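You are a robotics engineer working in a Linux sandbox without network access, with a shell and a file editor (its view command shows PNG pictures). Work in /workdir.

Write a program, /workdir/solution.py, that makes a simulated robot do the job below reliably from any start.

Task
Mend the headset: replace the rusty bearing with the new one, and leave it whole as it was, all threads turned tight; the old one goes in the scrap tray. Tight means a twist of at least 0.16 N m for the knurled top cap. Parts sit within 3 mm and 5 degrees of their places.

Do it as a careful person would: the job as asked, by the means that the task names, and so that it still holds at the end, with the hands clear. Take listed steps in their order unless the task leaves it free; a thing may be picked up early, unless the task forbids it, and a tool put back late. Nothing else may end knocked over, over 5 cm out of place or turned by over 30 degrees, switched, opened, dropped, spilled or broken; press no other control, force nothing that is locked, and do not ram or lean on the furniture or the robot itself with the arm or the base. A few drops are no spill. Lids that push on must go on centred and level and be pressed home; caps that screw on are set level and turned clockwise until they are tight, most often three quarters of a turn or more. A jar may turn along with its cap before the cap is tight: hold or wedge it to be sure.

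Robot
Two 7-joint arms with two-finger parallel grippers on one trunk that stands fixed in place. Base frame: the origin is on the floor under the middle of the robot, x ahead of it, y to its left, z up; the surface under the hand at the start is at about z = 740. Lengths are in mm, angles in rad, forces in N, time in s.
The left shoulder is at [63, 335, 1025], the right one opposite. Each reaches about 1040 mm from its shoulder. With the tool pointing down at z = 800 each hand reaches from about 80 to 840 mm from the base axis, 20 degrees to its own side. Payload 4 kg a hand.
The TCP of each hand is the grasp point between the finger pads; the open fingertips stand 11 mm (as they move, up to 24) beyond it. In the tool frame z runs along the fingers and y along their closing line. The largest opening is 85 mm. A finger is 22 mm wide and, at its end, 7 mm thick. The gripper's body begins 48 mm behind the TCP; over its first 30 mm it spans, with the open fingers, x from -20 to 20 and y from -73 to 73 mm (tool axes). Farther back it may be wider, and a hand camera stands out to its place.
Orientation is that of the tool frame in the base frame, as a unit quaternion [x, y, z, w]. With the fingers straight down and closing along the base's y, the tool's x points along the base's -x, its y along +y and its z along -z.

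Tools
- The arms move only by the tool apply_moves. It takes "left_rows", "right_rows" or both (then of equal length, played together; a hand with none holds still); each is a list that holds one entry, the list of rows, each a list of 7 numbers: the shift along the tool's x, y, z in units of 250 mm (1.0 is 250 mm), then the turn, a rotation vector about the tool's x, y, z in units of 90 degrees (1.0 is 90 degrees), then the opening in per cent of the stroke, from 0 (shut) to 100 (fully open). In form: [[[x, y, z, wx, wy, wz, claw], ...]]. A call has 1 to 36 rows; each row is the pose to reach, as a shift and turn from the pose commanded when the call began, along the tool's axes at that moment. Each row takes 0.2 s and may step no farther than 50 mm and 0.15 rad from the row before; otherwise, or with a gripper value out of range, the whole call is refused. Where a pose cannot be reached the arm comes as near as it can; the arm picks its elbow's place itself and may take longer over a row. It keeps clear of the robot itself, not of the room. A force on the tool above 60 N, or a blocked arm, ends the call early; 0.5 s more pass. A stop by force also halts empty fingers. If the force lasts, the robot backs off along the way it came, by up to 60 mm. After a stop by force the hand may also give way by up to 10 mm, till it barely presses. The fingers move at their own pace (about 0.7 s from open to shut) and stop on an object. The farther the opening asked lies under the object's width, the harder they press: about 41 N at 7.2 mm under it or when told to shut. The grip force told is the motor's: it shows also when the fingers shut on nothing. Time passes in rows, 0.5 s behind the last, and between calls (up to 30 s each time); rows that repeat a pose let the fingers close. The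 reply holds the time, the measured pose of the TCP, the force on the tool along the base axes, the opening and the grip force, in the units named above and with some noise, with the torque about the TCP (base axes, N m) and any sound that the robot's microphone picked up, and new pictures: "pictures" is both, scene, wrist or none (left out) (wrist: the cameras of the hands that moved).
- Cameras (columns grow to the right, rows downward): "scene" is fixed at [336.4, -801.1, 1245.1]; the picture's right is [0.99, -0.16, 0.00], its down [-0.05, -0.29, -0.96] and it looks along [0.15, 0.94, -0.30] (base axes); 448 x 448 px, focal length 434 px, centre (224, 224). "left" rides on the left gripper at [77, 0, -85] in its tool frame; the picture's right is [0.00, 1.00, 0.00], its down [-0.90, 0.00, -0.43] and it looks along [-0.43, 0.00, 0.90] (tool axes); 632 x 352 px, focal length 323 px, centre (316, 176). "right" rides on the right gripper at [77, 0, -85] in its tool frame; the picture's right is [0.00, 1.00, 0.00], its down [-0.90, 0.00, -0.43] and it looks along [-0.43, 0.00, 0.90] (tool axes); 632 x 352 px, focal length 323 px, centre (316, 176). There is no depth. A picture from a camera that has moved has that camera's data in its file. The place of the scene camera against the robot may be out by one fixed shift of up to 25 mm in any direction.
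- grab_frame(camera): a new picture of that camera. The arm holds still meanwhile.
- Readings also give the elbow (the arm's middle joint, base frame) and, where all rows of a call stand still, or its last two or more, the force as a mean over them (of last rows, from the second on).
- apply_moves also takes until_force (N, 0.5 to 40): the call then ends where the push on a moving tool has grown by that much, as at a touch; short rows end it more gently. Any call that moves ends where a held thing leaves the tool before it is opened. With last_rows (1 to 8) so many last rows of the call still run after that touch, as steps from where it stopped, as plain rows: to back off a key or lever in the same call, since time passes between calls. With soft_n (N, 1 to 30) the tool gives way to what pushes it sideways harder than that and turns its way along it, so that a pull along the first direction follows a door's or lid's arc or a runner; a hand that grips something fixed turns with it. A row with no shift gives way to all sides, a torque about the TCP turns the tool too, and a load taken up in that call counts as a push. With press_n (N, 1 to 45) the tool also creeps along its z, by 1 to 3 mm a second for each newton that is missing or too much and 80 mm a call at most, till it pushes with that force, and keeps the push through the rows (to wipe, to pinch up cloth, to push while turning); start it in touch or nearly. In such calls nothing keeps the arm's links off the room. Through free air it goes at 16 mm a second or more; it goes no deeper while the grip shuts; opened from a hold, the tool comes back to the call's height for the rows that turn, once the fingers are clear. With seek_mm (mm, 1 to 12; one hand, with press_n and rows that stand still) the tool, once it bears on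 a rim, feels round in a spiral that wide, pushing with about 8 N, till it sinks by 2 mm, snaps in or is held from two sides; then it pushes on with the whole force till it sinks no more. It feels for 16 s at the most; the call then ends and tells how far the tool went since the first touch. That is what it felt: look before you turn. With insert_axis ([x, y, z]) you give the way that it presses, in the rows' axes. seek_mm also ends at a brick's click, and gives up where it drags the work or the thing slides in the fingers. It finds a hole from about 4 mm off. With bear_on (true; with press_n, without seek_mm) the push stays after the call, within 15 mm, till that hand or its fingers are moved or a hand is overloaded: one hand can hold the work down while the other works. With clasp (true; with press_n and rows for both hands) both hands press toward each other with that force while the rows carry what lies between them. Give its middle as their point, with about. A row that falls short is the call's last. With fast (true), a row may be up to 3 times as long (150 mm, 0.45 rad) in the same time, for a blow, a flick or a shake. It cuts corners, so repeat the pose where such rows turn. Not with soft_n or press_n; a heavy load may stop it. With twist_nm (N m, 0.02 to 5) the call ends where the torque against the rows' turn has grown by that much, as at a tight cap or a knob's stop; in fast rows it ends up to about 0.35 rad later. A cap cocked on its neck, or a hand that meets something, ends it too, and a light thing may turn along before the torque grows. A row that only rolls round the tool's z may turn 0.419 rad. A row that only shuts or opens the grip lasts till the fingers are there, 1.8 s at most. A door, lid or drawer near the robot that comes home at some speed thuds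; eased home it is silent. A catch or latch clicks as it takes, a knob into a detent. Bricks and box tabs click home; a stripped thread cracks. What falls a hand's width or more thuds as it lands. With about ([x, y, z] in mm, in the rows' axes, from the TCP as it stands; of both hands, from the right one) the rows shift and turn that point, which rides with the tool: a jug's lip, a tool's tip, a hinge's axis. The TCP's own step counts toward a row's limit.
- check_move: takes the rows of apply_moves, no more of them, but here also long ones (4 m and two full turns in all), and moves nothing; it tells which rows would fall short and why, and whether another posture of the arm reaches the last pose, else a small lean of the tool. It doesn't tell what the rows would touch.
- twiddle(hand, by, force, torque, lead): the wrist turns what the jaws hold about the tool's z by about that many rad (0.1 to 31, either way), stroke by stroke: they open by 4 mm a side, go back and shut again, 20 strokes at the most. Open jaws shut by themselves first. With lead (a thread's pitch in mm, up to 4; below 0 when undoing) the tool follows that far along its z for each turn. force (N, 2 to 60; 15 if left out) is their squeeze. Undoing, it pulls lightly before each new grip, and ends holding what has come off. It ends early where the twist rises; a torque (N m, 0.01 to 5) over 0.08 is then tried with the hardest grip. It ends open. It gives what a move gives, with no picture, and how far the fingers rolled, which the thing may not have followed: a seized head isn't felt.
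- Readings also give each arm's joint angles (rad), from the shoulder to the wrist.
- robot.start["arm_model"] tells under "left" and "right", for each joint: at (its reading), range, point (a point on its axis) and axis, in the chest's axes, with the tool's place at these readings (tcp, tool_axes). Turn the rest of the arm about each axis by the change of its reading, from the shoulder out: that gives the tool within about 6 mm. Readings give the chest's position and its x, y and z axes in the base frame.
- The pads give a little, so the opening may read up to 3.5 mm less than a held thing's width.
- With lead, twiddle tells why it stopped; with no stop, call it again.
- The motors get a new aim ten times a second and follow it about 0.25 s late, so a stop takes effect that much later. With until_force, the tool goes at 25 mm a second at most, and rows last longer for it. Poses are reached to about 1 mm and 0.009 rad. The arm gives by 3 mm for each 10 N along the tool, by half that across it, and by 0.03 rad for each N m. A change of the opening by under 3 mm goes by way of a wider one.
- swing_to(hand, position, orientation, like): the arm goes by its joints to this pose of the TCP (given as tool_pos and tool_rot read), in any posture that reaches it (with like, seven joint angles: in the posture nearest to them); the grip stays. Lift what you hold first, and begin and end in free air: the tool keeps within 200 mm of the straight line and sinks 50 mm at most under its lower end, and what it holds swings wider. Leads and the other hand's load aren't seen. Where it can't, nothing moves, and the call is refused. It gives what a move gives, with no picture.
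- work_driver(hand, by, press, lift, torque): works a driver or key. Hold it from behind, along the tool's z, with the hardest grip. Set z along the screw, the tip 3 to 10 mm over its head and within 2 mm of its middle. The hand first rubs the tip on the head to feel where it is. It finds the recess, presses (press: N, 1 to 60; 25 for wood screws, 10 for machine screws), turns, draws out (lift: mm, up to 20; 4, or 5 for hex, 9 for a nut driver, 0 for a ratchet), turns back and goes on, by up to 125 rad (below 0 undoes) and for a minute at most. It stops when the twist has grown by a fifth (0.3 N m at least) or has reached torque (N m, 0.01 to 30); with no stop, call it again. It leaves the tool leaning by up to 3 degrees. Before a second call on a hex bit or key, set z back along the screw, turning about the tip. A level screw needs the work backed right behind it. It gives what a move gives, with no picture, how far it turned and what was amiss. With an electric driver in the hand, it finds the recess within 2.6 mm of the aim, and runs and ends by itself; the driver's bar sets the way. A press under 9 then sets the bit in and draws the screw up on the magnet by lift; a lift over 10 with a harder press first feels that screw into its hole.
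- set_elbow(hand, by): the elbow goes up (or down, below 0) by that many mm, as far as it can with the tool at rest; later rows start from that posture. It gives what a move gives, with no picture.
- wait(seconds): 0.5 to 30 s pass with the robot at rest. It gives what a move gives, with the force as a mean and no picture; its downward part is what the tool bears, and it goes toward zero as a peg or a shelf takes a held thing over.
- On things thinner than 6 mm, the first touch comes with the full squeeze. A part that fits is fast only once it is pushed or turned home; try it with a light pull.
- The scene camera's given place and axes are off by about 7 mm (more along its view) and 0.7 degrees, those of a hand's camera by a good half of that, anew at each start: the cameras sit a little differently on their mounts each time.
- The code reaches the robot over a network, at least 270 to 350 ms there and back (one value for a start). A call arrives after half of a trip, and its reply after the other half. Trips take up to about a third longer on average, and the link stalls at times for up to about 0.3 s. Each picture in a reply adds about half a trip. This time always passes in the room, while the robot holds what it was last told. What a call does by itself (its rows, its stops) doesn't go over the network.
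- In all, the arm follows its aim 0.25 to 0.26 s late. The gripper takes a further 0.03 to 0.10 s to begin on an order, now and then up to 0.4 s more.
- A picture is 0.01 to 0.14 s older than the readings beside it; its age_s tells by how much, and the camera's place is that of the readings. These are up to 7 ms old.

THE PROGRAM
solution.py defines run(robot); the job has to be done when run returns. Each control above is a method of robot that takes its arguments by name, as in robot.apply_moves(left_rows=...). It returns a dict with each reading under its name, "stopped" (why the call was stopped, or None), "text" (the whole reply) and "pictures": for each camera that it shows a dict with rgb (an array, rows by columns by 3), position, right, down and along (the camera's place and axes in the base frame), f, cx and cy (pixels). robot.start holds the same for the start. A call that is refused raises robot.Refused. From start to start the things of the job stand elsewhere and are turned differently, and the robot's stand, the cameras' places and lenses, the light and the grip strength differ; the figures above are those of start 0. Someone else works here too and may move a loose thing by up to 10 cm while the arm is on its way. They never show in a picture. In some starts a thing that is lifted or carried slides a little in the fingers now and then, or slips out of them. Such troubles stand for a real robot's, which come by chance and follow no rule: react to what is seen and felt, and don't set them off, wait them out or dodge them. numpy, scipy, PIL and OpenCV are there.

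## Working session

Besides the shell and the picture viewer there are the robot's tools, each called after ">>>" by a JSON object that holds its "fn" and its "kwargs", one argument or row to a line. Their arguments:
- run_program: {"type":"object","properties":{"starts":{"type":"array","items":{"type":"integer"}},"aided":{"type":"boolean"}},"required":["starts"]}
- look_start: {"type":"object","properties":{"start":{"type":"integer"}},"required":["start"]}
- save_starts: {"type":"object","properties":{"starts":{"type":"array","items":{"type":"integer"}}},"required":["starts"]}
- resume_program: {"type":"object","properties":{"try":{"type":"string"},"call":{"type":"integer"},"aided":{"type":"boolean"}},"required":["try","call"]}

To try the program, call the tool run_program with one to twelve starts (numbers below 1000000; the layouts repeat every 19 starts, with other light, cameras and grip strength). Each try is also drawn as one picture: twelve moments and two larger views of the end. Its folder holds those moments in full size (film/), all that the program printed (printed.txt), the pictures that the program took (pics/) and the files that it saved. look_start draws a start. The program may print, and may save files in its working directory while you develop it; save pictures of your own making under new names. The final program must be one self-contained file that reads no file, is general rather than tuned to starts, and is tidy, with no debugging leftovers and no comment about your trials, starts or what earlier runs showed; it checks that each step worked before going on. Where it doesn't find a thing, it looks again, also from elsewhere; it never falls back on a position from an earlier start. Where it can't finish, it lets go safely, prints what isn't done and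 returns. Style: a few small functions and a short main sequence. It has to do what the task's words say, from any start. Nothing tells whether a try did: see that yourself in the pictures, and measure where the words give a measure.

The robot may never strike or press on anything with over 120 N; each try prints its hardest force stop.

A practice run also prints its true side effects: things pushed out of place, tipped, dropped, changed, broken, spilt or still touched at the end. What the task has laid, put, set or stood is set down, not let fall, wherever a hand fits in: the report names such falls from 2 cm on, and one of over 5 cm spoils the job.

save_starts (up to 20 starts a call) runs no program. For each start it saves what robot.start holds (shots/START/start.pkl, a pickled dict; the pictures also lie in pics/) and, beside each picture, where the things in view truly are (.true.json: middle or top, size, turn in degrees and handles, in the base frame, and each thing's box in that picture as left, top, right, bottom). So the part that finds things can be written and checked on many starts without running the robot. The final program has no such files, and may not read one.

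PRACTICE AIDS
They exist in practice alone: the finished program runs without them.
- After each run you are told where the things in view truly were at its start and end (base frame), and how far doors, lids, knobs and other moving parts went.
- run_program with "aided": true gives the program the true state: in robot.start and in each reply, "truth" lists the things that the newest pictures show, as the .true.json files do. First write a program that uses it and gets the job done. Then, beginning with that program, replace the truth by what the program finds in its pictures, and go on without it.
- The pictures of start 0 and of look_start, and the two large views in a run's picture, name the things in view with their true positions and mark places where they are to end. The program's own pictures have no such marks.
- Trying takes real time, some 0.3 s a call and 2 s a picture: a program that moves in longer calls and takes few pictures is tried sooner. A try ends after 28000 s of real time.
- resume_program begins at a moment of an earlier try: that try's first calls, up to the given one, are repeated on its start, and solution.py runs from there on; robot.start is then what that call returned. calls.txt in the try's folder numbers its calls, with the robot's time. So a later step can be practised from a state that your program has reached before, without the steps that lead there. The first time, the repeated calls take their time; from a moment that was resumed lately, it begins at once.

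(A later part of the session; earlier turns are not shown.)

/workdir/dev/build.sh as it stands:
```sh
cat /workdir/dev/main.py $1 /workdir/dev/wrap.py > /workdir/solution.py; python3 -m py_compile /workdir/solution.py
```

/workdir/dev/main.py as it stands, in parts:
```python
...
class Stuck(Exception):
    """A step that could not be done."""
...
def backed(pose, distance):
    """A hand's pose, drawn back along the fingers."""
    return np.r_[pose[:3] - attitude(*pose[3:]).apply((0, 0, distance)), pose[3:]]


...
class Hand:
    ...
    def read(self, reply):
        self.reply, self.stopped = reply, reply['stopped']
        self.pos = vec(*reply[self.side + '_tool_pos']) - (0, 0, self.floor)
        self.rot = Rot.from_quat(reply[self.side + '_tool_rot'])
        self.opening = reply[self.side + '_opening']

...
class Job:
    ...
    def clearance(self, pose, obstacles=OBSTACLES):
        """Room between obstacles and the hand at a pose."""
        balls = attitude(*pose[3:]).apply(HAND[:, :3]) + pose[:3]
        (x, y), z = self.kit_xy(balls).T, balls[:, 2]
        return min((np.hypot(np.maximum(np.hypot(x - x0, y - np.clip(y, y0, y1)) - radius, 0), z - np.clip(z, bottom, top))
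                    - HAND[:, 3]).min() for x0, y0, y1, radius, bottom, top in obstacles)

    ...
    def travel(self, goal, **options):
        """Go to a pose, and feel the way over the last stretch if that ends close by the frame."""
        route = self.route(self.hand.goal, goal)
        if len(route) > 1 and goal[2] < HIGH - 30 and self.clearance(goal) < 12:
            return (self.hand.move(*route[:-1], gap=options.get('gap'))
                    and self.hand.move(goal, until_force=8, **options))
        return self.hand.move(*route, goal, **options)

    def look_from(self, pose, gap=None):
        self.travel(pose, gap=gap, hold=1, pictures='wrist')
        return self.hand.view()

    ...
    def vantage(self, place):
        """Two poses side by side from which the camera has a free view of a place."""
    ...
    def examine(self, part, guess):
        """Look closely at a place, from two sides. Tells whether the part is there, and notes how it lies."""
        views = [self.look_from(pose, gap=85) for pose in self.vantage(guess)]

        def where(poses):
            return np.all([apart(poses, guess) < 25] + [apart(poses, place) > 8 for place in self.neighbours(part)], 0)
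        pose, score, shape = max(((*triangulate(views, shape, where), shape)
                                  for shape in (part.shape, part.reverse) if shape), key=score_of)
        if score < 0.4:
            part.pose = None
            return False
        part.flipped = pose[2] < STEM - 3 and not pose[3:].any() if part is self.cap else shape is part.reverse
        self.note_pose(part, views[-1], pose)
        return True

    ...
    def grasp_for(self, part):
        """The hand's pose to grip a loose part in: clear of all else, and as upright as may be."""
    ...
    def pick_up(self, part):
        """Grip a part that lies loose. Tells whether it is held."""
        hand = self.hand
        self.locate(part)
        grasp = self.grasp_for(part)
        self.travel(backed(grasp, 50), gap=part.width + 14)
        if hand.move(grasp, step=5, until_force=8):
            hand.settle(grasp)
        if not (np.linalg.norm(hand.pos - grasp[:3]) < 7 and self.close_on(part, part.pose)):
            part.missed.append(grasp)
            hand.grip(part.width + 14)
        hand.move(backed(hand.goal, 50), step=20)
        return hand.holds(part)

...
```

```bash
cd /workdir; cat dev/pd.py; cat dev/wrap.py; cat dev/u6.py; cat dev/lg.py
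```

```text
def get(job, part):
    for _ in range(5):
        if job.hand.holds(part) or job.take(part): return
    raise Stuck('get')

def drop(job, part, x, y, z, lean=0, yaw=YAW, tilt=0):
    get(job, part)
    job.travel(np.r_[job.in_kit(x, y), z, yaw, 0]); job.hand.move(np.r_[job.hand.goal[:4], lean])
    job.hand.grip(part.width + 20); job.hand.move(np.r_[job.hand.goal[:4], 0], hold=5)
    _say('DROPPED'); _BRIEF.append('DROP')
    job.locate(part)

def seek_test(job, part, offs):
    hand = job.hand
    for aside in offs:
        get(job, part)
        job.look_from(raised(job.carrying(part, job.axis, 291), HIGH)); job.check_hold(part)
        xy = job.axis + attitude(hand.goal[3]).apply((*aside, 0))[:2]
        hand.move(job.carrying(part, xy, 278), step=8)
        r = job.robot.apply_moves(right_rows=[[[0, 0, 0, 0, 0, 0, hand.gap / .85]] * 2], press_n=8, seek_mm=3, pictures='wrist')
        hand.resync(r, hand.gap)
        t = [t for t in r['truth'] if _KEY[part.name] in t['name'] and 'centre' in t]
        _say('SEEK', part.name, aside, _fmt(job.held_at()), r['stopped'], t and (t[0]['centre'], t[0]['tilt']))
        if job.held_at()[2] < 270:
            hand.move(job.carrying(part, job.axis, part.seat - 3), step=4, until_force=9); job.clear_steerer(part)
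        else:
            job.lift_off(part); job.park(part)

def run(robot):
    job = Job(robot); job.survey(); new, cap = job.new, job.cap
    park = lambda p: job.bring(p, job.park)
    park(cap); park(job.clamp)
    seek_test(job, job.orange, [(1.5, 0), (0, -2)]); park(job.orange); park(job.gold); park(job.cover)
    seek_test(job, job.ring, [(1.5, 0), (-2, 0), (0, 2)]); park(job.ring)
    job.find_tray(); job.bring(job.rusty, job.scrap)
    for x, y, z, lean in [(-48, -22, 320, 0), (-145, 0, 300, 15)]:
        drop(job, new, x, y, z, lean); park(new)
    for x, y, z, lean in [(-145, 0, 300, 10), (-145, 0, 200, 25), (-40, -20, 320, 0), (-145, 0, 100, 30)]:
        drop(job, cap, x, y, z, lean); park(cap)
    get(job, job.cover); job.turn_over(job.cover); job.examine(job.cover, job.cover.pose); job.cover.flipped = True; park(job.cover)
    for x, y, z, lean in [(10, -45, 320, 0), (-45, 55, 320, 0)]:
        drop(job, new, x, y, z, lean); park(new)


# ================= practice logging =================
import pickle as _pk, traceback as _tb
_LOG = []
_F = open('trace.txt', 'w')
_DEPTH = [0]
def _fmt(v):
    if isinstance(v, Part): return v.name
    if isinstance(v, np.ndarray): return str(np.round(v, 1).tolist())
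    if isinstance(v, (float, np.floating)): return f'{v:.2f}'
    if isinstance(v, (list, tuple)): return '(' + ','.join(_fmt(x) for x in v[:6]) + ')'
    if isinstance(v, (View, Shape)) or callable(v): return getattr(v, '__name__', getattr(v, 'colour', 'view'))
    return str(v)
def _say(*a):
    print(' ' * _DEPTH[0] + ' '.join(str(x) for x in a), file=_F, flush=True)
class _Spy:
    def __init__(s, robot): s._r = robot; s.start = robot.start; s.Refused = robot.Refused; s.t = 0; s.n = 0
    def __getattr__(s, name):
        f = getattr(s._r, name)
        def call(**k):
            r = f(**k); s.n += 1
            s.t = r.get('t', s.t); s.last = r
            if 'right_tool_pos' in r:
                ex = [l for l in r['text'].split('\n') if l and not l.startswith(('left', 'chest', 'right', 't:', 'stopped', 'stops so', 'picture', 'truth'))]
                opts = {a: b for a, b in k.items() if not a.endswith('rows') and a != 'pictures'}
                sd = 'left' if 'left_rows' in k else 'right'
                _, ac, al = Rot.from_quat(r[sd + '_tool_rot']).as_matrix().T; yw = heading(ac) - 90
                rv = vec(wrap(yw, -160), heading((-al[2], -al[:2] @ towards(yw))))
                _say(f"#{s.n} t{s.t}", 'L' if sd == 'left' else '', name[:5] if name != 'apply_moves' else '', ' '.join(f'{a[:7]}={b}' for a, b in opts.items()), _fmt(np.array(r[sd + '_tool_pos']) - (0, 0, 752)), _fmt(rv), 'F', round(float(np.linalg.norm(r[sd + '_ft_force'])), 1), ('Tz %s' % r[sd + '_ft_torque'][2]) if abs(r[sd + '_ft_torque'][2]) > .08 else '', 'op', r[sd + '_opening'], (r['stopped'] or '').replace('the force on the tool changed by as much as was asked', 'TOUCH').split('; the commanded')[0].replace('stopped in ', '').replace('(right hand)', '')[:90], str(ex)[:200] if ex else '',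 f'PIC{len(_LOG)}' if r.get('pictures') else '')
            for cam, p in (r.get('pictures') or {}).items():
                _LOG.append(dict(n=s.n, t=s.t, pic=p, pos=r.get('right_tool_pos'), rot=r.get('right_tool_rot'), opening=r.get('right_opening'), truth=r.get('truth'), ctx=list(_CTX)))
            return r
        return call
_CTX = []
_KEY = {'top cap': 'top cap', 'clamp': 'clamp', 'orange spacer': 'orange', 'gold spacer': 'gold', 'dust cover': 'dust', 'compression ring': 'compression', 'rusty bearing': 'rusty', 'new bearing': 'new bearing'}
def _true(r, part):
    for t in r.get('truth') or []:
        if _KEY[part.name] in t['name'] and 'centre' in t: return f"{t['centre'][:2]} z{t['foot_top_z'][0] - 752:.0f}..{t['foot_top_z'][1] - 752:.0f} yaw {t['yaw']} tilt {t['tilt']}"
def _trace(owner, name):
    f = getattr(owner, name) if owner else globals()[name]
    def g(*a, **k):
        args = a[1:] if owner else a
        label = name + '(' + ','.join(_fmt(x) for x in args)[:90] + ')'
        if owner:
            _CTX.append(label)
            if name not in ('follow_kit', 'confirm', 'check_hold', 'guess'): _say('>', label)
        _DEPTH[0] += 1
        try: r = f(*a, **k)
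        finally:
            _DEPTH[0] -= 1
            if owner: _CTX.pop()
        if r is not None and not (name == 'follow_kit' and not r) and not (name == 'detect' and _CTX and _CTX[-1].startswith(('examine', 'follow'))): _say('<', name if owner else label, '=', _fmt(r))
        if name in ('examine', 'confirm'): _say('  pose', _fmt(a[1].pose), 'flipped', a[1].flipped, 'TRUE', _true(a[0].robot.last, a[1]))
        if name == 'check_hold': _say('  held', _fmt(a[0].held), 'tilt', _fmt(a[0].held_tilt))
        if name in ('turn_over', 'examine'): _BRIEF.append(f'{name}({a[1].name})={r}')
        if owner and name in ('take_off', 'pick_up', 'park', 'scrap', 'put_on', 'enter') and not r: _BRIEF.append(f'{name}({a[1].name})@{a[0].robot.t:.0f}')
        if owner and name in ('calibrate', 'sight_cap'): _say('mount', _fmt(a[0].hand.mount), 'floor', a[0].hand.floor, 'axis', _fmt(a[0].axis), 'yaw', _fmt(a[0].yaw), 'lugs', _fmt(getattr(a[0], 'lugs', None))); _META.update(mount=a[0].hand.mount, floor=a[0].hand.floor, axis=a[0].axis)
        return r
    g.__name__ = name
    setattr(owner, name, g) if owner else globals().__setitem__(name, g)
_BRIEF = []; _META = {}
for _n, _v in list(vars(Job).items()):
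    if callable(_v) and _n not in ('__init__', 'in_kit', 'kit_xy', 'over', 'clearance', 'awkwardness', 'detour', 'route', 'approach', 'grasp_for', 'vantage', 'travel', 'look_from', 'carrying', 'solve_mount', 'note_hold', 'set_axis', 'neighbours', 'note_pose', 'rests', 'free_spot', 'clear_steerer', 'lift_off', 'close_on', 'held_at', 'take', 'stow_helper', 'spot_holder', 'spot_cap'): _trace(Job, _n)
for _n in ('triangulate',): _trace(None, _n)
_run = run
def run(robot):
    spy = _Spy(robot)
    try: _run(spy)
    except Exception: print(_tb.format_exc()[-900:])
    finally:
        print('t', spy.t, 'retries:', ' '.join(_BRIEF))
        _pk.dump((_META, _LOG), open('log.pkl', 'wb'))
from lg import *
J.hand.floor=752
for ax in [(651,-90),(501,10),(551,-189)]:
    J.axis=vec(*ax); J.holder=J.in_kit(-105,-130); J.tray=J.in_kit(-170,340)
    print(ax,'lookouts',[ (round(J.awkwardness(vec(*J.in_kit(x,y),*p))),round(J.clearance(vec(*J.in_kit(x,y),*p)))) for x,y,*p in LOOKOUTS])
    for k in [(-145,0),(-50,-20),(10,-52),(55,0),(-45,55),(-50,200),(-20,250),(-170,340)]:
        J.new.pose=vec(*J.in_kit(*k),0,0,0); t=time.time(); g=J.grasp_for(J.new); v=J.vantage(J.new.pose); r=J.route(vec(*J.axis,HIGH,YAW,0),backed(g,50))
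        print('  ',k,g[3:],round(J.clearance(g)),round(J.awkwardness(g)),'van',v[0][3],round(apart(v[0],J.new.pose)),round(J.awkwardness(v[0])+J.awkwardness(v[1])),'route',len(r),round(min(J.clearance(p) for a,b in zip(r[2:],r[3:]) for p in np.linspace(a,b,15))),round(time.time()-t,2))
import sys,pickle,time; sys.path.insert(0,'/workdir/dev')
from main import *
def find(e,name):
    for t in (e['truth'] if isinstance(e,dict) else e) or []:
        if name in t['name'] and 'centre' in t: return t
import vis
np.set_printoptions(precision=1,suppress=True,linewidth=190)
def load(name):
    M,L=pickle.load(open(f'/workdir/runs/{name}/log.pkl','rb'))
    for e in L: e['M']=M
    return L
def vw(e): return View(e['pic'],e['M']['floor'],e['M']['mount'])
class R: start=pickle.load(open('/workdir/shots/0/start.pkl','rb'))
J=Job(R)
```

View /workdir/start0/pics/000_scene.png

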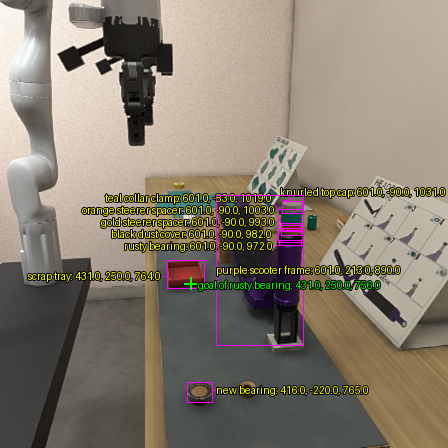

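```bash
cd /workdir; python3 dev/u6.py; ls runs/021_start3 runs/021_start3/film; ls shots | head -50
```

```text
(651, -90) lookouts [(0, 73), (0, 152), (0, 151), (8, 74), (8, 70), (2, 44), (3, 69), (7, 64), (1, 80), (7, 150)]
   (-145, 0) [-20.   0.] 61 0 van -20.0 50 0 route 4 61 0.2
   (-50, -20) [-155.   40.] 12 25 van -20.0 94 0 route 4 28 0.18
   (10, -52) [-245.  -28.] 17 12 van -290.0 94 5 route 6 13 0.12
   (55, 0) [-20.   0.] -22 111 van -290.0 94 233 route 6 -22 0.12
   (-45, 55) [-155.   40.] 2 52 van -20.0 94 0 route 4 26 0.11
   (-50, 200) [-200.   40.] -7 80 van -20.0 94 0 route 4 3 0.11
   (-20, 250) [-20. -15.] -22 116 van -20.0 94 193 route 4 -14 0.11
   (-170, 340) [-20.   0.] 58 0 van -290.0 67 5 route 4 61 0.11
(501, 10) lookouts [(0, 73), (0, 152), (0, 151), (8, 74), (8, 70), (2, 44), (3, 69), (7, 64), (1, 80), (7, 150)]
   (-145, 0) [-20.   0.] 61 0 van -20.0 50 0 route 4 61 0.11
   (-50, -20) [-155.   40.] 12 25 van -20.0 94 0 route 4 28 0.11
   (10, -52) [-245.  -28.] 17 12 van -290.0 94 5 route 6 13 0.12
   (55, 0) [-20.   0.] -22 111 van -290.0 94 233 route 6 -22 0.12
   (-45, 55) [-155.   40.] 2 52 van -20.0 94 0 route 4 26 0.11
   (-50, 200) [-200.   40.] -7 80 van -20.0 94 0 route 4 3 0.11
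   (-20, 250) [-20. -15.] -22 116 van -20.0 94 180 route 4 -14 0.12
   (-170, 340) [-65.  15.] 44 5 van -290.0 67 5 route 4 38 0.11
(551, -189) lookouts [(0, 73), (0, 152), (0, 151), (8, 74), (8, 70), (2, 44), (3, 69), (7, 64), (1, 80), (7, 150)]
   (-145, 0) [-20.   0.] 61 0 van -20.0 50 0 route 4 61 0.12
   (-50, -20) [-155.   40.] 12 25 van -20.0 94 0 route 4 28 0.12
   (10, -52) [-245.  -28.] 17 12 van -290.0 94 5 route 6 13 0.12
   (55, 0) [-20.   0.] -22 111 van -290.0 94 233 route 6 -22 0.12
   (-45, 55) [-155.   40.] 2 52 van -20.0 94 0 route 4 26 0.11
   (-50, 200) [-200.   40.] -7 80 van -20.0 94 0 route 4 3 0.11
   (-20, 250) [-20.   0.] -22 111 van -20.0 94 37 route 4 -19 0.11
   (-170, 340) [-20.   0.] 58 0 van -20.0 50 0 route 4 61 0.12
runs/021_start3:
calls.txt
film
film.png
log.pkl
pics
printed.txt
solution.py
trace.txt

runs/021_start3/film:
00_0s.png
01_24s.png
02_45s.png
03_70s.png
04_256s.png
05_307s.png
06_383s.png
07_453s.png
08_562s.png
09_699s.png
10_824s.png
11_1009s.png
0
1
10
11
12
13
14
15
16
17
18
2
3
4
5
6
7
8
9
```

```bash
cd /workdir; python3 - <<'E'
s=open('dev/main.py').read()
s=s.replace("""        views = [self.look_from(pose, gap=85) for pose in self.vantage(guess)]

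        def where""","""        vantage = self.vantage(guess)
        if min(map(self.clearance, vantage)) < -5:
            return False
        views = [self.look_from(pose, gap=85) for pose in vantage]

        def where""")
s=s.replace("""        grasp = self.grasp_for(part)
        self.travel(backed(grasp, 50), gap=part.width + 14)
""","""        grasp = self.grasp_for(part)
        if self.clearance(grasp) < -10:
            raise Stuck(f'the hand has no room to pick up the {part.name}')
        self.travel(backed(grasp, 50), gap=part.width + 14)
""")
open('dev/main.py','w').write(s)
E
sh dev/build.sh dev/pd.py
```

```text
(no output)
```

>>> {"fn": "run_program", "kwargs": {
  "starts": [1],
  "aided": true
}}

```text
start 1: the program ran to its end; ended at 740 s after 244 calls; force stops 0; side effects: hs frame is still touched; picture: runs/023_start1/film.png
truly, at the start (base frame, mm): new bearing middle [366.0, -270.0, 765.0], turned -90.0 degrees; black dust cover middle [551.0, -139.0, 982.0], turned -90.0 degrees; gold steerer spacer middle [551.0, -139.0, 993.0], turned -90.0 degrees; orange steerer spacer middle [551.0, -139.0, 1003.0], turned -90.0 degrees; teal collar clamp middle [551.0, -133.0, 1019.0], turned -90.0 degrees; knurled top cap middle [551.0, -139.0, 1031.0], turned -90.0 degrees; rusty bearing middle [551.0, -139.0, 972.0], turned -90.0 degrees; scrap tray top [381.0, 200.0, 756.0], turned 90.0 degrees; purple scooter frame middle [551.0, 163.0, 890.0], turned -90.0 degrees; scrap tray middle [381.0, 200.0, 764.0], turned -90.0 degrees; headset kit board middle [466.0, 30.0, 800.0], turned -90.0 degrees
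truly, at the end (base frame, mm): new bearing middle [347.0, -186.0, 755.0], turned 49.0 degrees; blue compression ring middle [371.0, 45.0, 754.0], turned -81.0 degrees; black dust cover middle [437.0, -21.0, 763.0], turned -89.0 degrees; gold steerer spacer middle [436.0, -19.0, 757.0], turned -88.0 degrees; orange steerer spacer middle [370.0, -20.0, 757.0], turned -88.0 degrees; teal collar clamp middle [400.0, -343.0, 763.0], turned -91.0 degrees; knurled top cap middle [530.0, -98.0, 769.0], turned 104.0 degrees; rusty bearing middle [374.0, 185.0, 759.0], turned -89.0 degrees; scrap tray top [381.0, 200.0, 756.0], turned 90.0 degrees; headset kit board middle [466.0, 30.0, 800.0], turned -90.0 degrees; purple scooter frame middle [551.0, 163.0, 890.0], turned -90.0 degrees; scrap tray middle [381.0, 200.0, 764.0], turned -90.0 degrees; grease pot middle [626.0, -505.0, 762.0], turned -100.0 degrees
n run
    try: _run(spy)
         ~~~~^^^^^
  File "solution.py", line 1004, in run
    drop(job, cap, x, y, z, lean); park(cap)
                                   ~~~~^^^^^
  File "solution.py", line 996, in <lambda>
    park = lambda p: job.bring(p, job.park)
                     ~~~~~~~~~^^^^^^^^^^^^^
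  File "solution.py", line 1056, in g
    try: r = f(*a, **k)
             ~^^^^^^^^^
  File "solution.py", line 903, in bring
    if not (self.hand.holds(part) or self.take(part)):
                                     ~~~~~~~~~^^^^^^
  File "solution.py", line 898, in take
    return self.pick_up(part)
           ~~~~~~~~~~~~^^^^^^
  File "solution.py", line 1056, in g
    try: r = f(*a, **k)
             ~^^^^^^^^^
  File "solution.py", line 746, in pick_up
    raise Stuck(f'the hand has no room to pick up the {part.name}')
<run_path>.Stuck: the hand has no room to pick up the top cap

t 739.6 retries: examine(new bearing)=True DROP examine(new bearing)=True DROP examine(new bearing)=True DROP examine(top cap)=True
```

```bash
cd /workdir; grep -n -E "SEEK|DROPPED|pose |triangulate|held" runs/023_start1/trace.txt | cut -c1-220 | head -80
```

```text
30:   < triangulate((view,view),steel,where) = ([365.8, -269.4, 10.0, 0.0, 0.0],0.63)
32:    pose [365.8, -269.4, 10.0, 0.0, 0.0] flipped False TRUE [366.0, -270.0] z10..17 yaw -90.0 tilt 0
53:   #30 t229.4  twidd hand=right by=-9.4 lead=-1.0 force=30 [550.5, -140.3, 308.5] [19.9, -0.2] F 0.7  op 35.7 it has come off its thread and is still held ['fingers rolled: -6.981', 'strokes: 3'] 
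60:     held [1.1, 0.7, 20.9] tilt 0.25
65:     pose [445.2, -269.4, 14.0, 0.0, 0.0] flipped False TRUE [446.0, -270.0] z3..26 yaw -93.0 tilt 0
88:     pose [399.1, -349.5, 0.0, 0.0, 0.0] flipped False TRUE [400.0, -343.0] z0..22 yaw -91.0 tilt 0
108:  held [0.2, 0.5, 23.9] tilt 0.00
110:#60 t306.6   press_n=8 seek_mm=3 [548.0, -139.9, 269.7] [-20.1, -0.4] F 2.4  op 35.4 row 2 : it sank and bears again, or is held from two sides ['the right tool went since the first touch: [-2.3, -0.4, 0.1]'] PIC21
111:SEEK orange spacer (1.5, 0) [548.3, -139.1, 245.9] stopped in row 2 (right hand): it sank and bears again, or is held from two sides; the commanded pose is now the measured one ([549.0, -140.0, 1003.0], 1)
132:  held [0.2, 0.6, 23.0] tilt 0.00
134:#77 t337.8   press_n=8 seek_mm=3 [550.4, -139.7, 268.9] [-19.9, 0.2] F 1.3  op 35.4 row 2 : it sank and bears again, or is held from two sides ['the right tool went since the first touch: [0.5, 2.4, -30.3]'] PIC24
135:SEEK orange spacer (0, -2) [550.4, -139.0, 246.0] stopped in row 2 (right hand): it sank and bears again, or is held from two sides; the commanded pose is now the measured one ([551.0, -140.0, 1003.0], 0)
161:     pose [370.3, -19.3, 0.0, 0.0, 0.0] flipped False TRUE [370.0, -20.0] z0..10 yaw -88.0 tilt 0
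184:     pose [435.6, -17.9, 0.0, 0.0, 0.0] flipped False TRUE [436.0, -19.0] z0..10 yaw -88.0 tilt 0
203:     held [2.0, 1.2, 14.8] tilt 0.00
208:     pose [436.6, -20.2, 6.0, 0.0, 0.0] flipped False TRUE [437.0, -21.0] z6..17 yaw -89.0 tilt 0
227:  held [0.3, 0.4, 23.6] tilt 0.00
229:#128 t456.8   press_n=8 seek_mm=3 [550.6, -139.1, 288.8] [-19.8, -0.3] F 0.8  op 35.7 row 2 : it sank and bears again, or is held from two sides ['the right tool went since the first touch: [1.3, 0.1, -8.1]'] PIC34
230:SEEK compression ring (1.5, 0) [550.6, -138.7, 265.3] stopped in row 2 (right hand): it sank and bears again, or is held from two sides; the commanded pose is now the measured one ([551.0, -139.0, 1020.0], 7)
249:  held [0.5, 0.5, 23.3] tilt 0.00
251:#143 t495.1   press_n=8 seek_mm=3 [552.0, -139.1, 289.0] [-20.3, -0.2] F 2.9  op 34.7 row 2 : it sank and bears again, or is held from two sides ['the right tool went since the first touch: [-0.8, 0.6, -7.5]'] PIC37
252:SEEK compression ring (-2, 0) [551.7, -138.7, 265.8] stopped in row 2 (right hand): it sank and bears again, or is held from two sides; the commanded pose is now the measured one ([552.0, -139.0, 1021.0], 9)
271:  held [-0.2, 0.6, 23.3] tilt 0.00
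273:#158 t529.7   press_n=8 seek_mm=3 [550.5, -139.0, 247.1] [-19.5, 0.1] F 0.8  op 35.0 row 2 : it sank and bears again, or is held from two sides ['the right tool went since the first touch: [-0.8, -2.2, -52.0]'] PIC40
274:SEEK compression ring (0, 2) [550.8, -138.6, 223.9] stopped in row 2 (right hand): it sank and bears again, or is held from two sides; the commanded pose is now the measured one ([551.0, -139.0, 979.0], 0)
299:     pose [371.2, 45.6, 0.0, 0.0, 0.0] flipped False TRUE [371.0, 45.0] z0..5 yaw -81.0 tilt 0
326:     pose [374.1, 185.9, 4.0, 0.0, 0.0] flipped False TRUE [374.0, 185.0] z4..11 yaw -89.0 tilt 0
337:    pose [365.5, -269.4, 10.0, 0.0, 0.0] flipped False TRUE [366.0, -270.0] z10..17 yaw -90.0 tilt 0
347:DROPPED
354:  < triangulate((view,view),steel,where) = ([505.1, -159.4, 5.8, 8.3, -14.5],0.73)
356:   pose [505.1, -159.4, 5.8, 8.3, -14.5] flipped False TRUE [505.0, -161.0] z-2..21 yaw -76.0 tilt 19
362:     pose [505.6, -159.9, 5.8, 8.3, -14.5] flipped False TRUE [505.0, -161.0] z-2..21 yaw -76.0 tilt 19
375:     pose [350.9, -188.2, -0.0, 0.0, 0.0] flipped False TRUE [351.0, -189.0] z0..7 yaw 56.0 tilt 0
382:    pose [351.4, -188.3, -0.0, 0.0, 0.0] flipped False TRUE [351.0, -189.0] z0..7 yaw 56.0 tilt 0
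392:DROPPED
399:  < triangulate((view,view),steel,where) = ([404.4, -138.5, -5.8, -15.1, -33.9],0.59)
401:   pose [404.4, -138.5, -5.8, -15.1, -33.9] flipped False TRUE [399.0, -137.0] z0..7 yaw 48.0 tilt 0
407:     pose [404.3, -137.3, -5.8, -15.1, -33.9] flipped False TRUE [399.0, -137.0] z0..7 yaw 48.0 tilt 0
420:     pose [346.4, -185.0, 0.0, 0.0, 0.0] flipped False TRUE [347.0, -186.0] z0..7 yaw 49.0 tilt 0
427:    pose [445.2, -269.5, 14.0, 0.0, 0.0] flipped False TRUE [446.0, -270.0] z3..26 yaw -93.0 tilt 0
438:DROPPED
446:  < triangulate((view,view),light,where) = ([530.6, -101.3, 5.3, -18.7, -2.2],0.71)
448:   pose [530.6, -101.3, 5.3, -18.7, -2.2] flipped False TRUE [530.0, -98.0] z-1..35 yaw 104.0 tilt 160
455:     pose [530.2, -101.2, 5.3, -18.7, -2.2] flipped False TRUE [530.0, -98.0] z-1..35 yaw 104.0 tilt 160
```

View /workdir/runs/023_start1/film.png

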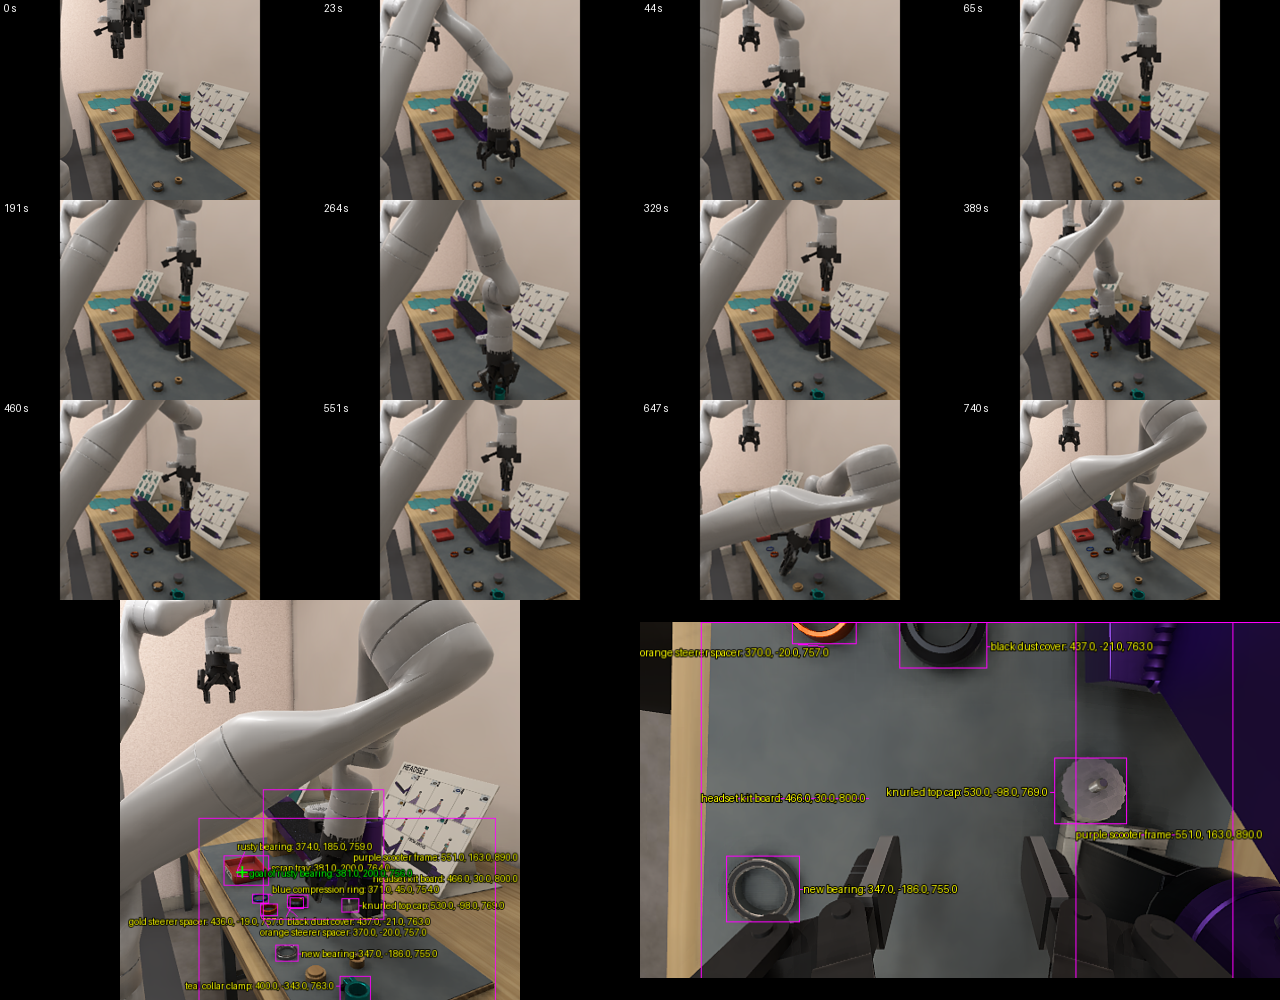

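```bash
cd /workdir; sed -n 1,60p runs/023_start1/trace.txt | cut -c1-170; echo ...; sed -n 300,460p runs/023_start1/trace.txt | cut -c1-200
```

```text
> survey()
 #1 t3.9 L   [428.7, 591.1, 450.4] [-250.0, 0.1] F 0.5  op 85.1   
 > look_for(holder,spot_holder)
 < look_for = [445.4, -268.7, 0.0, 0.0, 0.0]
 > look_for(top cap,spot_cap)
 < look_for = [545.6, -140.1, 278.0, 0.0, 0.0]
 > look_for(scrap tray,spot_tray)
 < look_for = [383.0, 197.7]
 > calibrate()
  #2 t8.9    [445.0, -269.4, 109.3] [-20.0, 0.2] F 1.2  op 85.3   
  #3 t10.4    [445.2, -268.5, 110.4] [-20.0, -0.4] F 0.8  op 85.3   PIC0
  #4 t12.3    [490.9, -282.5, 165.3] [-20.0, 0.0] F 0.4  op 85.3   PIC1
  #5 t14.5    [386.4, -304.7, 125.4] [-20.0, 0.0] F 0.6  op 85.3   PIC2
  #6 t16.7    [465.7, -240.1, 87.0] [-20.0, 0.0] F 0.6  op 85.3   PIC3
  #7 t18.7    [445.5, -268.3, 65.5] [-20.0, 0.0] F 0.6  op 85.3   PIC4
  #8 t22.7    [444.6, -268.9, 65.0] [-109.8, 0.1] F 1.4  op 85.3   PIC5
  #9 t24.9    [401.1, -283.8, 145.2] [-109.8, 0.2] F 0.7  op 85.3   PIC6
  #10 t28.9    [406.1, -299.1, 144.0] [-200.1, -0.1] F 2.2  op 85.3   PIC7
  #11 t31.0    [443.5, -267.2, 63.1] [-200.1, -0.1] F 1.0  op 85.3   PIC8
  #12 t35.8    [445.7, -269.7, 65.4] [-65.0, -0.1] F 0.9  op 14.7   
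  #13 t37.8    [446.5, -270.3, 65.9] [-19.9, -0.2] F 0.2  op 14.7   
  #14 t40.9   until_f=3 [445.4, -270.1, 38.2] [-20.1, -0.1] F 1.2  op 14.7 row 11 : TOUCH  
 mount [-0.4, 1.1, -6.0, -0.0, -0.1, -0.3] floor 751.8850063468445 axis [545.6, -140.1] yaw 0.88 lugs 90.00
 > locate(new bearing)
  #15 t43.5    [396.4, -141.9, 239.9] [-20.0, 0.2] F 0.8  op 84.8   PIC9
  < guess = [364.9, -271.6, 0.0, 0.0, 0.0]
  > examine(new bearing,[364.9, -271.6, 0.0, 0.0, 0.0])
   #16 t47.4    [347.9, -320.1, 100.4] [-20.0, -0.2] F 0.5  op 84.8   PIC10
   #17 t49.4    [382.6, -225.7, 99.4] [-20.0, -0.2] F 0.9  op 84.8   PIC11
   < triangulate((view,view),steel,where) = ([365.8, -269.4, 10.0, 0.0, 0.0],0.63)
  < examine = True
    pose [365.8, -269.4, 10.0, 0.0, 0.0] flipped False TRUE [366.0, -270.0] z10..17 yaw -90.0 tilt 0
 > sight_cap()
  #18 t57.9    [545.7, -140.8, 319.9] [-19.9, -0.0] F 0.9  op 60.2   PIC12
  #19 t61.1    [545.8, -139.0, 320.6] [-89.8, -0.1] F 0.6  op 60.2   PIC13
 mount [-0.4, 1.1, -6.0, -0.0, -0.1, -0.3] floor 751.8850063468445 axis [550.7, -138.6] yaw 0.03 lugs 89.90
> bring(top cap,park)
 > feel_top(top cap)
  #20 t64.6    [551.3, -138.0, 322.2] [-20.0, 0.0] F 1.0  op 32.9   PIC14
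  #21 t66.8   until_f=5 [550.9, -138.2, 313.5] [-20.0, 0.0] F 0.9  op 32.9 row 5 : TOUCH  
 < feel_top = 290.38
 > take_off(top cap,290.38)
  > straddle(top cap,279)
   #22 t68.2    [550.3, -138.1, 315.9] [-20.0, 0.0] F 1.1  op 50.2   
   #23 t69.2    [550.9, -138.7, 314.3] [-20.0, 0.0] F 0.9  op 50.2   
   #24 t70.6   until_f=8 [551.0, -138.8, 301.5] [-20.0, 0.1] F 0.5  op 50.2   
  > unscrew()
   #25 t133.7  twidd hand=right by=-9.4 lead=-1.0 force=30 [551.5, -139.7, 302.7] [-22.0, -0.6] F 0.7  op 52.6  ['fingers rolled: -9.407', 'strokes: 5'] 
   #26 t135.2    [549.7, -138.6, 302.0] [-20.0, -0.1] F 0.8  op 50.4   
   #27 t136.4    [550.8, -139.0, 302.0] [-20.0, -0.1] F 0.4  op 50.4   
   #28 t191.2  twidd hand=right by=-9.4 lead=-1.0 force=30 [551.2, -139.6, 303.2] [-21.4, -0.4] F 0.8  op 52.5  ['fingers rolled: -9.407', 'strokes: 4'] 
   #29 t192.7    [550.1, -138.0, 301.7] [-19.9, 0.0] F 1.2  op 50.0   
   #30 t229.4  twidd hand=right by=-9.4 lead=-1.0 force=30 [550.5, -140.3, 308.5] [19.9, -0.2] F 0.7  op 35.7 it has come off its thread and is still held ['fingers rolle
  < unscrew = True
  #31 t230.8   until_f=20 [552.2, -139.3, 320.0] [19.9, -0.2] F 0.6  op 35.7   
 < take_off = True
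 > park(top cap)
  > set_down(top cap,[445.8, -269.2],14)
   #32 t235.6    [444.6, -271.2, 59.7] [-20.0, -0.2] F 1.0  op 35.7   PIC15
     held [1.1, 0.7, 20.9] tilt 0.25
...
  < set_down = True
 < park = True
> find_tray()
 #174 t562.5    [336.9, 93.0, 171.2] [-19.9, 0.0] F 1.1  op 47.8   PIC43
 > look_for(scrap tray,spot_tray)
 < look_for = [382.4, 202.9]
> bring(rusty bearing,scrap)
 > feel_top(rusty bearing)
  #175 t566.9    [554.6, -138.0, 318.5] [-19.9, 0.1] F 0.8  op 32.7   PIC44
  #176 t572.6   until_f=5 [550.8, -138.8, 247.4] [-20.0, 0.0] F 1.3  op 32.7 row 22 : TOUCH  
 < feel_top = 224.28
 > take_off(rusty bearing,224.28)
  > straddle(rusty bearing,219.40)
   #177 t574.0    [550.8, -137.6, 248.5] [-20.0, 0.0] F 1.2  op 53.5   
   #178 t575.0    [549.9, -139.4, 249.5] [-19.9, 0.0] F 0.6  op 53.5   
   #179 t576.2   until_f=8 [551.0, -139.3, 241.7] [-20.0, -0.0] F 1.2  op 53.5   
  #180 t578.1    [551.0, -139.1, 241.7] [-20.0, 0.0] F 0.4  op 40.6   
  #181 t582.1   until_f=20 [549.7, -138.4, 320.3] [-19.9, 0.0] F 0.6  op 40.6   
 < take_off = True
 > scrap(rusty bearing)
  > set_down(rusty bearing,[372.1, 185.7],4)
   #182 t587.4    [371.3, 186.9, 44.8] [-19.9, 0.0] F 0.4  op 40.6   
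   #183 t589.7   until_f=3 [373.7, 185.4, 28.7] [-19.9, 0.0] F 1.2  op 40.6 row 7 : TOUCH  
   #184 t591.3    [372.8, 185.7, 28.7] [-20.0, 0.0] F 0.6  op 52.2   
   #185 t592.7    [373.7, 185.6, 78.5] [-20.0, 0.0] F 0.3  op 52.2   PIC45
   < confirm = True
     pose [374.1, 185.9, 4.0, 0.0, 0.0] flipped False TRUE [374.0, 185.0] z4..11 yaw -89.0 tilt 0
  < set_down = True
  > find_tray()
   #186 t594.9    [337.7, 97.6, 169.8] [-19.9, 0.0] F 0.5  op 52.2   PIC46
   > look_for(scrap tray,spot_tray)
   < look_for = [382.0, 202.9]
 < scrap = True
> pick_up(new bearing)
 > locate(new bearing)
  #187 t598.3    [365.4, -269.9, 77.2] [-20.0, -0.0] F 0.8  op 54.4   PIC47
  < confirm = True
    pose [365.5, -269.4, 10.0, 0.0, 0.0] flipped False TRUE [366.0, -270.0] z10..17 yaw -90.0 tilt 0
 #188 t599.7    [365.5, -269.9, 77.3] [-20.0, -0.2] F 0.8  op 54.4   
 #189 t602.5   until_f=8 [365.0, -269.6, 27.1] [-20.0, -0.1] F 0.4  op 54.4   
 #190 t603.9    [364.9, -269.6, 26.9] [-19.9, -0.1] F 0.8  op 40.4   
 #191 t605.3    [365.4, -269.5, 78.7] [-20.0, -0.1] F 1.2  op 40.4   
< pick_up = True
#192 t609.0    [505.4, -161.5, 316.8] [-19.9, 0.3] F 1.1  op 40.4   
#193 t610.1    [503.2, -161.0, 318.9] [-20.0, 0.2] F 1.4  op 40.4   
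#194 t611.5    [503.4, -160.9, 319.7] [-20.0, 0.2] F 0.3  op 60.0  ['heard: thud'] 
#195 t613.5    [502.5, -160.4, 319.5] [-20.0, 0.2] F 1.1  op 60.0   
DROPPED
> locate(new bearing)
 #196 t615.8    [400.7, -138.9, 239.5] [-20.0, -0.0] F 1.0  op 85.4   PIC48
 < guess = [505.5, -165.8, 0.0, 0.0, 0.0]
 > examine(new bearing,[505.5, -165.8, 0.0, 0.0, 0.0])
  #197 t619.4    [414.8, -185.8, 100.0] [-20.0, -0.0] F 1.3  op 85.4   PIC49
  #198 t621.2    [447.1, -91.5, 100.9] [-20.0, 0.1] F 0.6  op 85.4   PIC50
  < triangulate((view,view),steel,where) = ([505.1, -159.4, 5.8, 8.3, -14.5],0.73)
 < examine = True
   pose [505.1, -159.4, 5.8, 8.3, -14.5] flipped False TRUE [505.0, -161.0] z-2..21 yaw -76.0 tilt 19
> bring(new bearing,park)
 > pick_up(new bearing)
  > locate(new bearing)
   #199 t634.6    [470.7, -179.6, 63.6] [-150.1, 40.1] F 0.7  op 54.0   PIC51
   < confirm = True
     pose [505.6, -159.9, 5.8, 8.3, -14.5] flipped False TRUE [505.0, -161.0] z-2..21 yaw -76.0 tilt 19
  #200 t635.9    [471.6, -180.4, 63.6] [-150.1, 40.1] F 0.4  op 54.0   
  #201 t638.7   until_f=8 [498.7, -163.1, 25.0] [-150.1, 40.0] F 1.5  op 54.0   
  #202 t640.1    [498.7, -163.2, 25.5] [-150.1, 40.1] F 1.1  op 41.3   
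  #203 t641.5    [471.4, -179.8, 62.3] [-150.1, 40.0] F 0.7  op 41.3   
 < pick_up = True
 > park(new bearing)
  > set_down(new bearing,[350.7, -188.7],0)
   #204 t646.7    [353.2, -188.4, 41.3] [-20.2, 23.1] F 0.5  op 41.3   
   #205 t649.0   until_f=3 [352.0, -189.7, 25.0] [-20.3, 23.1] F 1.3  op 41.3 row 8 : TOUCH  
   #206 t650.6    [352.0, -189.7, 25.0] [-20.3, 23.1] F 0.4  op 52.8   
   #207 t652.0    [351.8, -189.7, 74.7] [-20.3, 23.1] F 0.7  op 52.8   PIC52
   < confirm = True
     pose [350.9, -188.2, -0.0, 0.0, 0.0] flipped False TRUE [351.0, -189.0] z0..7 yaw 56.0 tilt 0
  < set_down = True
 < park = True
> pick_up(new bearing)
 > locate(new bearing)
  #208 t654.2    [351.0, -187.6, 73.2] [-20.0, 0.1] F 0.9  op 54.3   PIC53
  < confirm = True
    pose [351.4, -188.3, -0.0, 0.0, 0.0] flipped False TRUE [351.0, -189.0] z0..7 yaw 56.0 tilt 0
 #209 t655.6    [350.6, -187.4, 71.8] [-20.0, 0.2] F 0.6  op 54.3   
 #210 t658.4   until_f=8 [351.1, -187.5, 22.2] [-20.0, 0.2] F 1.2  op 54.3   
 #211 t659.8    [352.0, -188.3, 22.7] [-20.0, 0.1] F 1.8  op 40.8   
 #212 t661.2    [351.0, -189.3, 73.7] [-19.9, -0.1] F 0.2  op 40.8   
< pick_up = True
#213 t664.1    [405.5, -139.1, 297.8] [-19.9, -0.1] F 1.1  op 40.8   
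#214 t665.3    [405.1, -138.6, 299.0] [-19.9, 15.2] F 0.9  op 40.8   
#215 t666.7    [405.8, -138.3, 300.2] [-19.8, 15.0] F 0.2  op 60.8  ['heard: thud'] 
#216 t668.9    [405.2, -138.2, 300.0] [-19.9, 0.0] F 1.0  op 60.8   
DROPPED
> locate(new bearing)
 #217 t670.3    [400.2, -138.9, 239.3] [-19.9, -0.0] F 0.2  op 85.2   PIC54
 < guess = [397.5, -135.2, 0.0, 0.0, 0.0]
 > examine(new bearing,[397.5, -135.2, 0.0, 0.0, 0.0])
  #218 t674.0    [379.5, -182.4, 101.6] [-19.9, 0.0] F 1.1  op 85.2   PIC55
  #219 t675.9    [414.0, -89.3, 101.1] [-19.9, -0.0] F 0.4  op 85.2   PIC56
  < triangulate((view,view),steel,where) = ([404.4, -138.5, -5.8, -15.1, -33.9],0.59)
 < examine = True
   pose [404.4, -138.5, -5.8, -15.1, -33.9] flipped False TRUE [399.0, -137.0] z0..7 yaw 48.0 tilt 0
> bring(new bearing,park)
 > pick_up(new bearing)
  > locate(new bearing)
   #220 t684.4    [402.1, -137.4, 65.6] [-24.0, -0.1] F 0.4  op 54.5   PIC57
   < confirm = True
     pose [404.3, -137.3, -5.8, -15.1, -33.9] flipped False TRUE [399.0, -137.0] z0..7 yaw 48.0 tilt 0
  #221 t685.7    [402.4, -136.6, 67.1] [-24.0, -0.1] F 0.7  op 54.5   
  #222 t688.8   until_f=8 [403.7, -135.6, 19.9] [-24.0, -0.0] F 1.9  op 54.5 row 10 : TOUCH  
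  #223 t690.2    [404.0, -135.0, 22.6] [-24.0, -0.1] F 6.1  op 40.4   
  #224 t691.6    [403.6, -137.4, 68.3] [-24.0, -0.1] F 0.9  op 40.4   
 < pick_up = True
 > park(new bearing)
  > set_down(new bearing,[350.7, -188.7],0)
   #225 t693.9    [365.0, -194.4, 47.6] [-20.3, 36.1] F 0.6  op 40.4   
   #226 t696.5   until_f=3 [364.9, -192.7, 27.5] [-20.3, 36.0] F 0.9  op 40.4 row 8 : TOUCH  
   #227 t697.9    [365.8, -193.0, 27.5] [-19.7, 36.0] F 0.7  op 52.5   
   #228 t699.3    [365.7, -194.0, 77.3] [-20.3, 36.0] F 0.8  op 52.5   PIC58
   < confirm = True
     pose [346.4, -185.0, 0.0, 0.0, 0.0] flipped False TRUE [347.0, -186.0] z0..7 yaw 49.0 tilt 0
  < set_down = True
 < park = True
> pick_up(top cap)
 > locate(top cap)
  #229 t701.9    [444.9, -271.3, 83.5] [-20.4, -0.2] F 0.7  op 50.5   PIC59
  < confirm = True
    pose [445.2, -269.5, 14.0, 0.0, 0.0] flipped False TRUE [446.0, -270.0] z3..26 yaw -93.0 tilt 0
 #230 t703.2    [445.3, -270.1, 83.6] [-20.4, -0.2] F 0.9  op 50.5   
 #231 t706.0   until_f=8 [445.3, -268.3, 33.3] [-19.9, -0.0] F 0.3  op 50.5   
 #232 t707.2    [444.4, -269.6, 33.5] [-19.9, -0.2] F 0.3  op 50.5   
 #233 t709.1    [444.2, -269.6, 33.6] [-19.9, 0.5] F 0.4  op 35.7   
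 #234 t710.5    [445.0, -269.0, 84.5] [-19.9, 0.0] F 1.1  op 35.7   
< pick_up = True
#235 t713.6    [405.4, -138.4, 300.8] [-19.9, 0.0] F 1.1  op 35.7   
#236 t714.8    [405.6, -139.4, 300.5] [-20.0, 10.2] F 0.9  op 35.7   
#237 t716.3    [405.9, -139.4, 300.2] [-20.1, 10.1] F 0.6  op 55.9  ['heard: thud'] 
#238 t718.5    [405.7, -138.5, 300.0] [-20.1, 0.2] F 0.5  op 55.9   
DROPPED
> locate(top cap)
 #239 t719.9    [400.9, -140.4, 237.8] [-20.0, -0.5] F 0.9  op 84.8   PIC60
 < guess = [532.5, -98.1, 0.0, 0.0, 0.0]
 > examine(top cap,[532.5, -98.1, 0.0, 0.0, 0.0])
  #240 t722.4    [440.2, -117.6, 99.9] [-20.1, 0.1] F 0.6  op 84.8   PIC61
  #241 t723.9    [404.5, -139.7, 99.9] [-20.0, -0.1] F 0.4  op 84.8   
  #242 t730.2   until_f=8 [473.5, -23.2, 99.6] [-20.1, -0.0] F 0.7  op 84.8   PIC62
  < triangulate((view,view),light,where) = ([530.6, -101.3, 5.3, -18.7, -2.2],0.71)
 < examine = True
   pose [530.6, -101.3, 5.3, -18.7, -2.2] flipped False TRUE [530.0, -98.0] z-1..35 yaw 104.0 tilt 160
> bring(top cap,park)
 > pick_up(top cap)
  > locate(top cap)
   #243 t736.0    [406.7, -138.6, 100.0] [-83.4, -0.1] F 0.0  op 49.9   
   #244 t739.6   until_f=8 [461.2, -136.4, 84.6] [-82.5, 17.9] F 4.4  op 49.9 row 4 : TOUCH  PIC63
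   < confirm = True
     pose [530.2, -101.2, 5.3, -18.7, -2.2] flipped False TRUE [530.0, -98.0] z-1..35 yaw 104.0 tilt 160
```

```bash
cd /workdir; for d in runs/0*; do f=$d/trace.txt; [ -f $f ] || f=$d/printed.txt; n=$(grep -c -i -E "thud|left the|slipp|slid" $f); [ $n -gt 0 ] && { echo "== $d"; grep -i -E "thud|left the|slipp|slid" $f | cut -c1-200 | head -8; }; done 2>/dev/null | head -90
```

```text
== runs/005_start8
grip t 290.1 pos [ 501.9  -46.  1024.3] rv [-0.46  0.11  0.  ] F [ -2.9 -10.8   2.7] T [-0.06 -0.04  0.  ] open 36.8 gf 8.1 q7 1.974 stopped stopped in row 1 (right hand): the held thing left the tool
lifted t 295.9 pos [ 500.2  -37.9 1065.1] rv [0.   0.11 0.34] F [-0.1 -0.4  0.1] T [-0.02 -0.04  0.02] open 29.7 gf 0.1 q7 2.021 stopped stopped in row 7 (right hand): the held thing left the tool; th
== runs/008_start0
LOST 55.0 open 32.7 gf 0.0 (array([ 11.1,  16.1, -74.2]), 0) stopped in row 7 (right hand): the held thing left the tool; the commanded pose is now the measured one ["right joints allow a turn about t
== runs/010_start0
lift z=776.0 F=0.3 49.7 open 0.0 gf 33.1 [-44.5  42.2 -26. ] 0 stopped in row 3 (right hand): the held thing left the tool;
== runs/020_start4
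#75 t196.3    [555.8, -63.9, 325.3] [-20.1, 0.0] F 0.6  op 60.7  ['heard: thud, thud'] 
== runs/020_start6
#98 t304.2    [454.6, -63.7, 325.6] [-20.0, 0.1] F 1.0  op 60.3  ['heard: thud'] 
  #148 t480.6    [449.0, -62.1, 28.6] [-19.8, -14.7] F 2.3  op 30.2 row 3 : the held thing left the tool; the commanded pose is now the measured one  
#228 t826.6    [369.6, -38.9, 324.4] [-19.9, 9.9] F 1.0  op 56.5  ['heard: thud'] 
#256 t881.8    [370.1, -40.0, 324.5] [-20.1, 14.9] F 1.0  op 59.0  ['heard: thud'] 
== runs/021_start0
  #104 t423.6    [459.4, 178.8, 190.3] [-19.8, 0.2] F 1.5  op 30.2 row 17 : the held thing left the tool; the commanded pose is now the measured one  PIC30
== runs/021_start3
  #194 t644.5    [651.6, -91.0, 303.1] [-20.1, 0.0] F 1.5  op 33.2 row 2 : the held thing left the tool; the commanded pose is now the measured one  PIC57
== runs/021_start5
  #104 t414.5    [522.2, -140.7, 235.4] [-20.3, 0.3] F 2.2  op 29.5 row 8 : the held thing left the tool; the commanded pose is now the measured one ['heard: thud'] PIC30
== runs/023_start1
#194 t611.5    [503.4, -160.9, 319.7] [-20.0, 0.2] F 0.3  op 60.0  ['heard: thud'] 
#215 t666.7    [405.8, -138.3, 300.2] [-19.8, 15.0] F 0.2  op 60.8  ['heard: thud'] 
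#237 t716.3    [405.9, -139.4, 300.2] [-20.1, 10.1] F 0.6  op 55.9  ['heard: thud'] 
```

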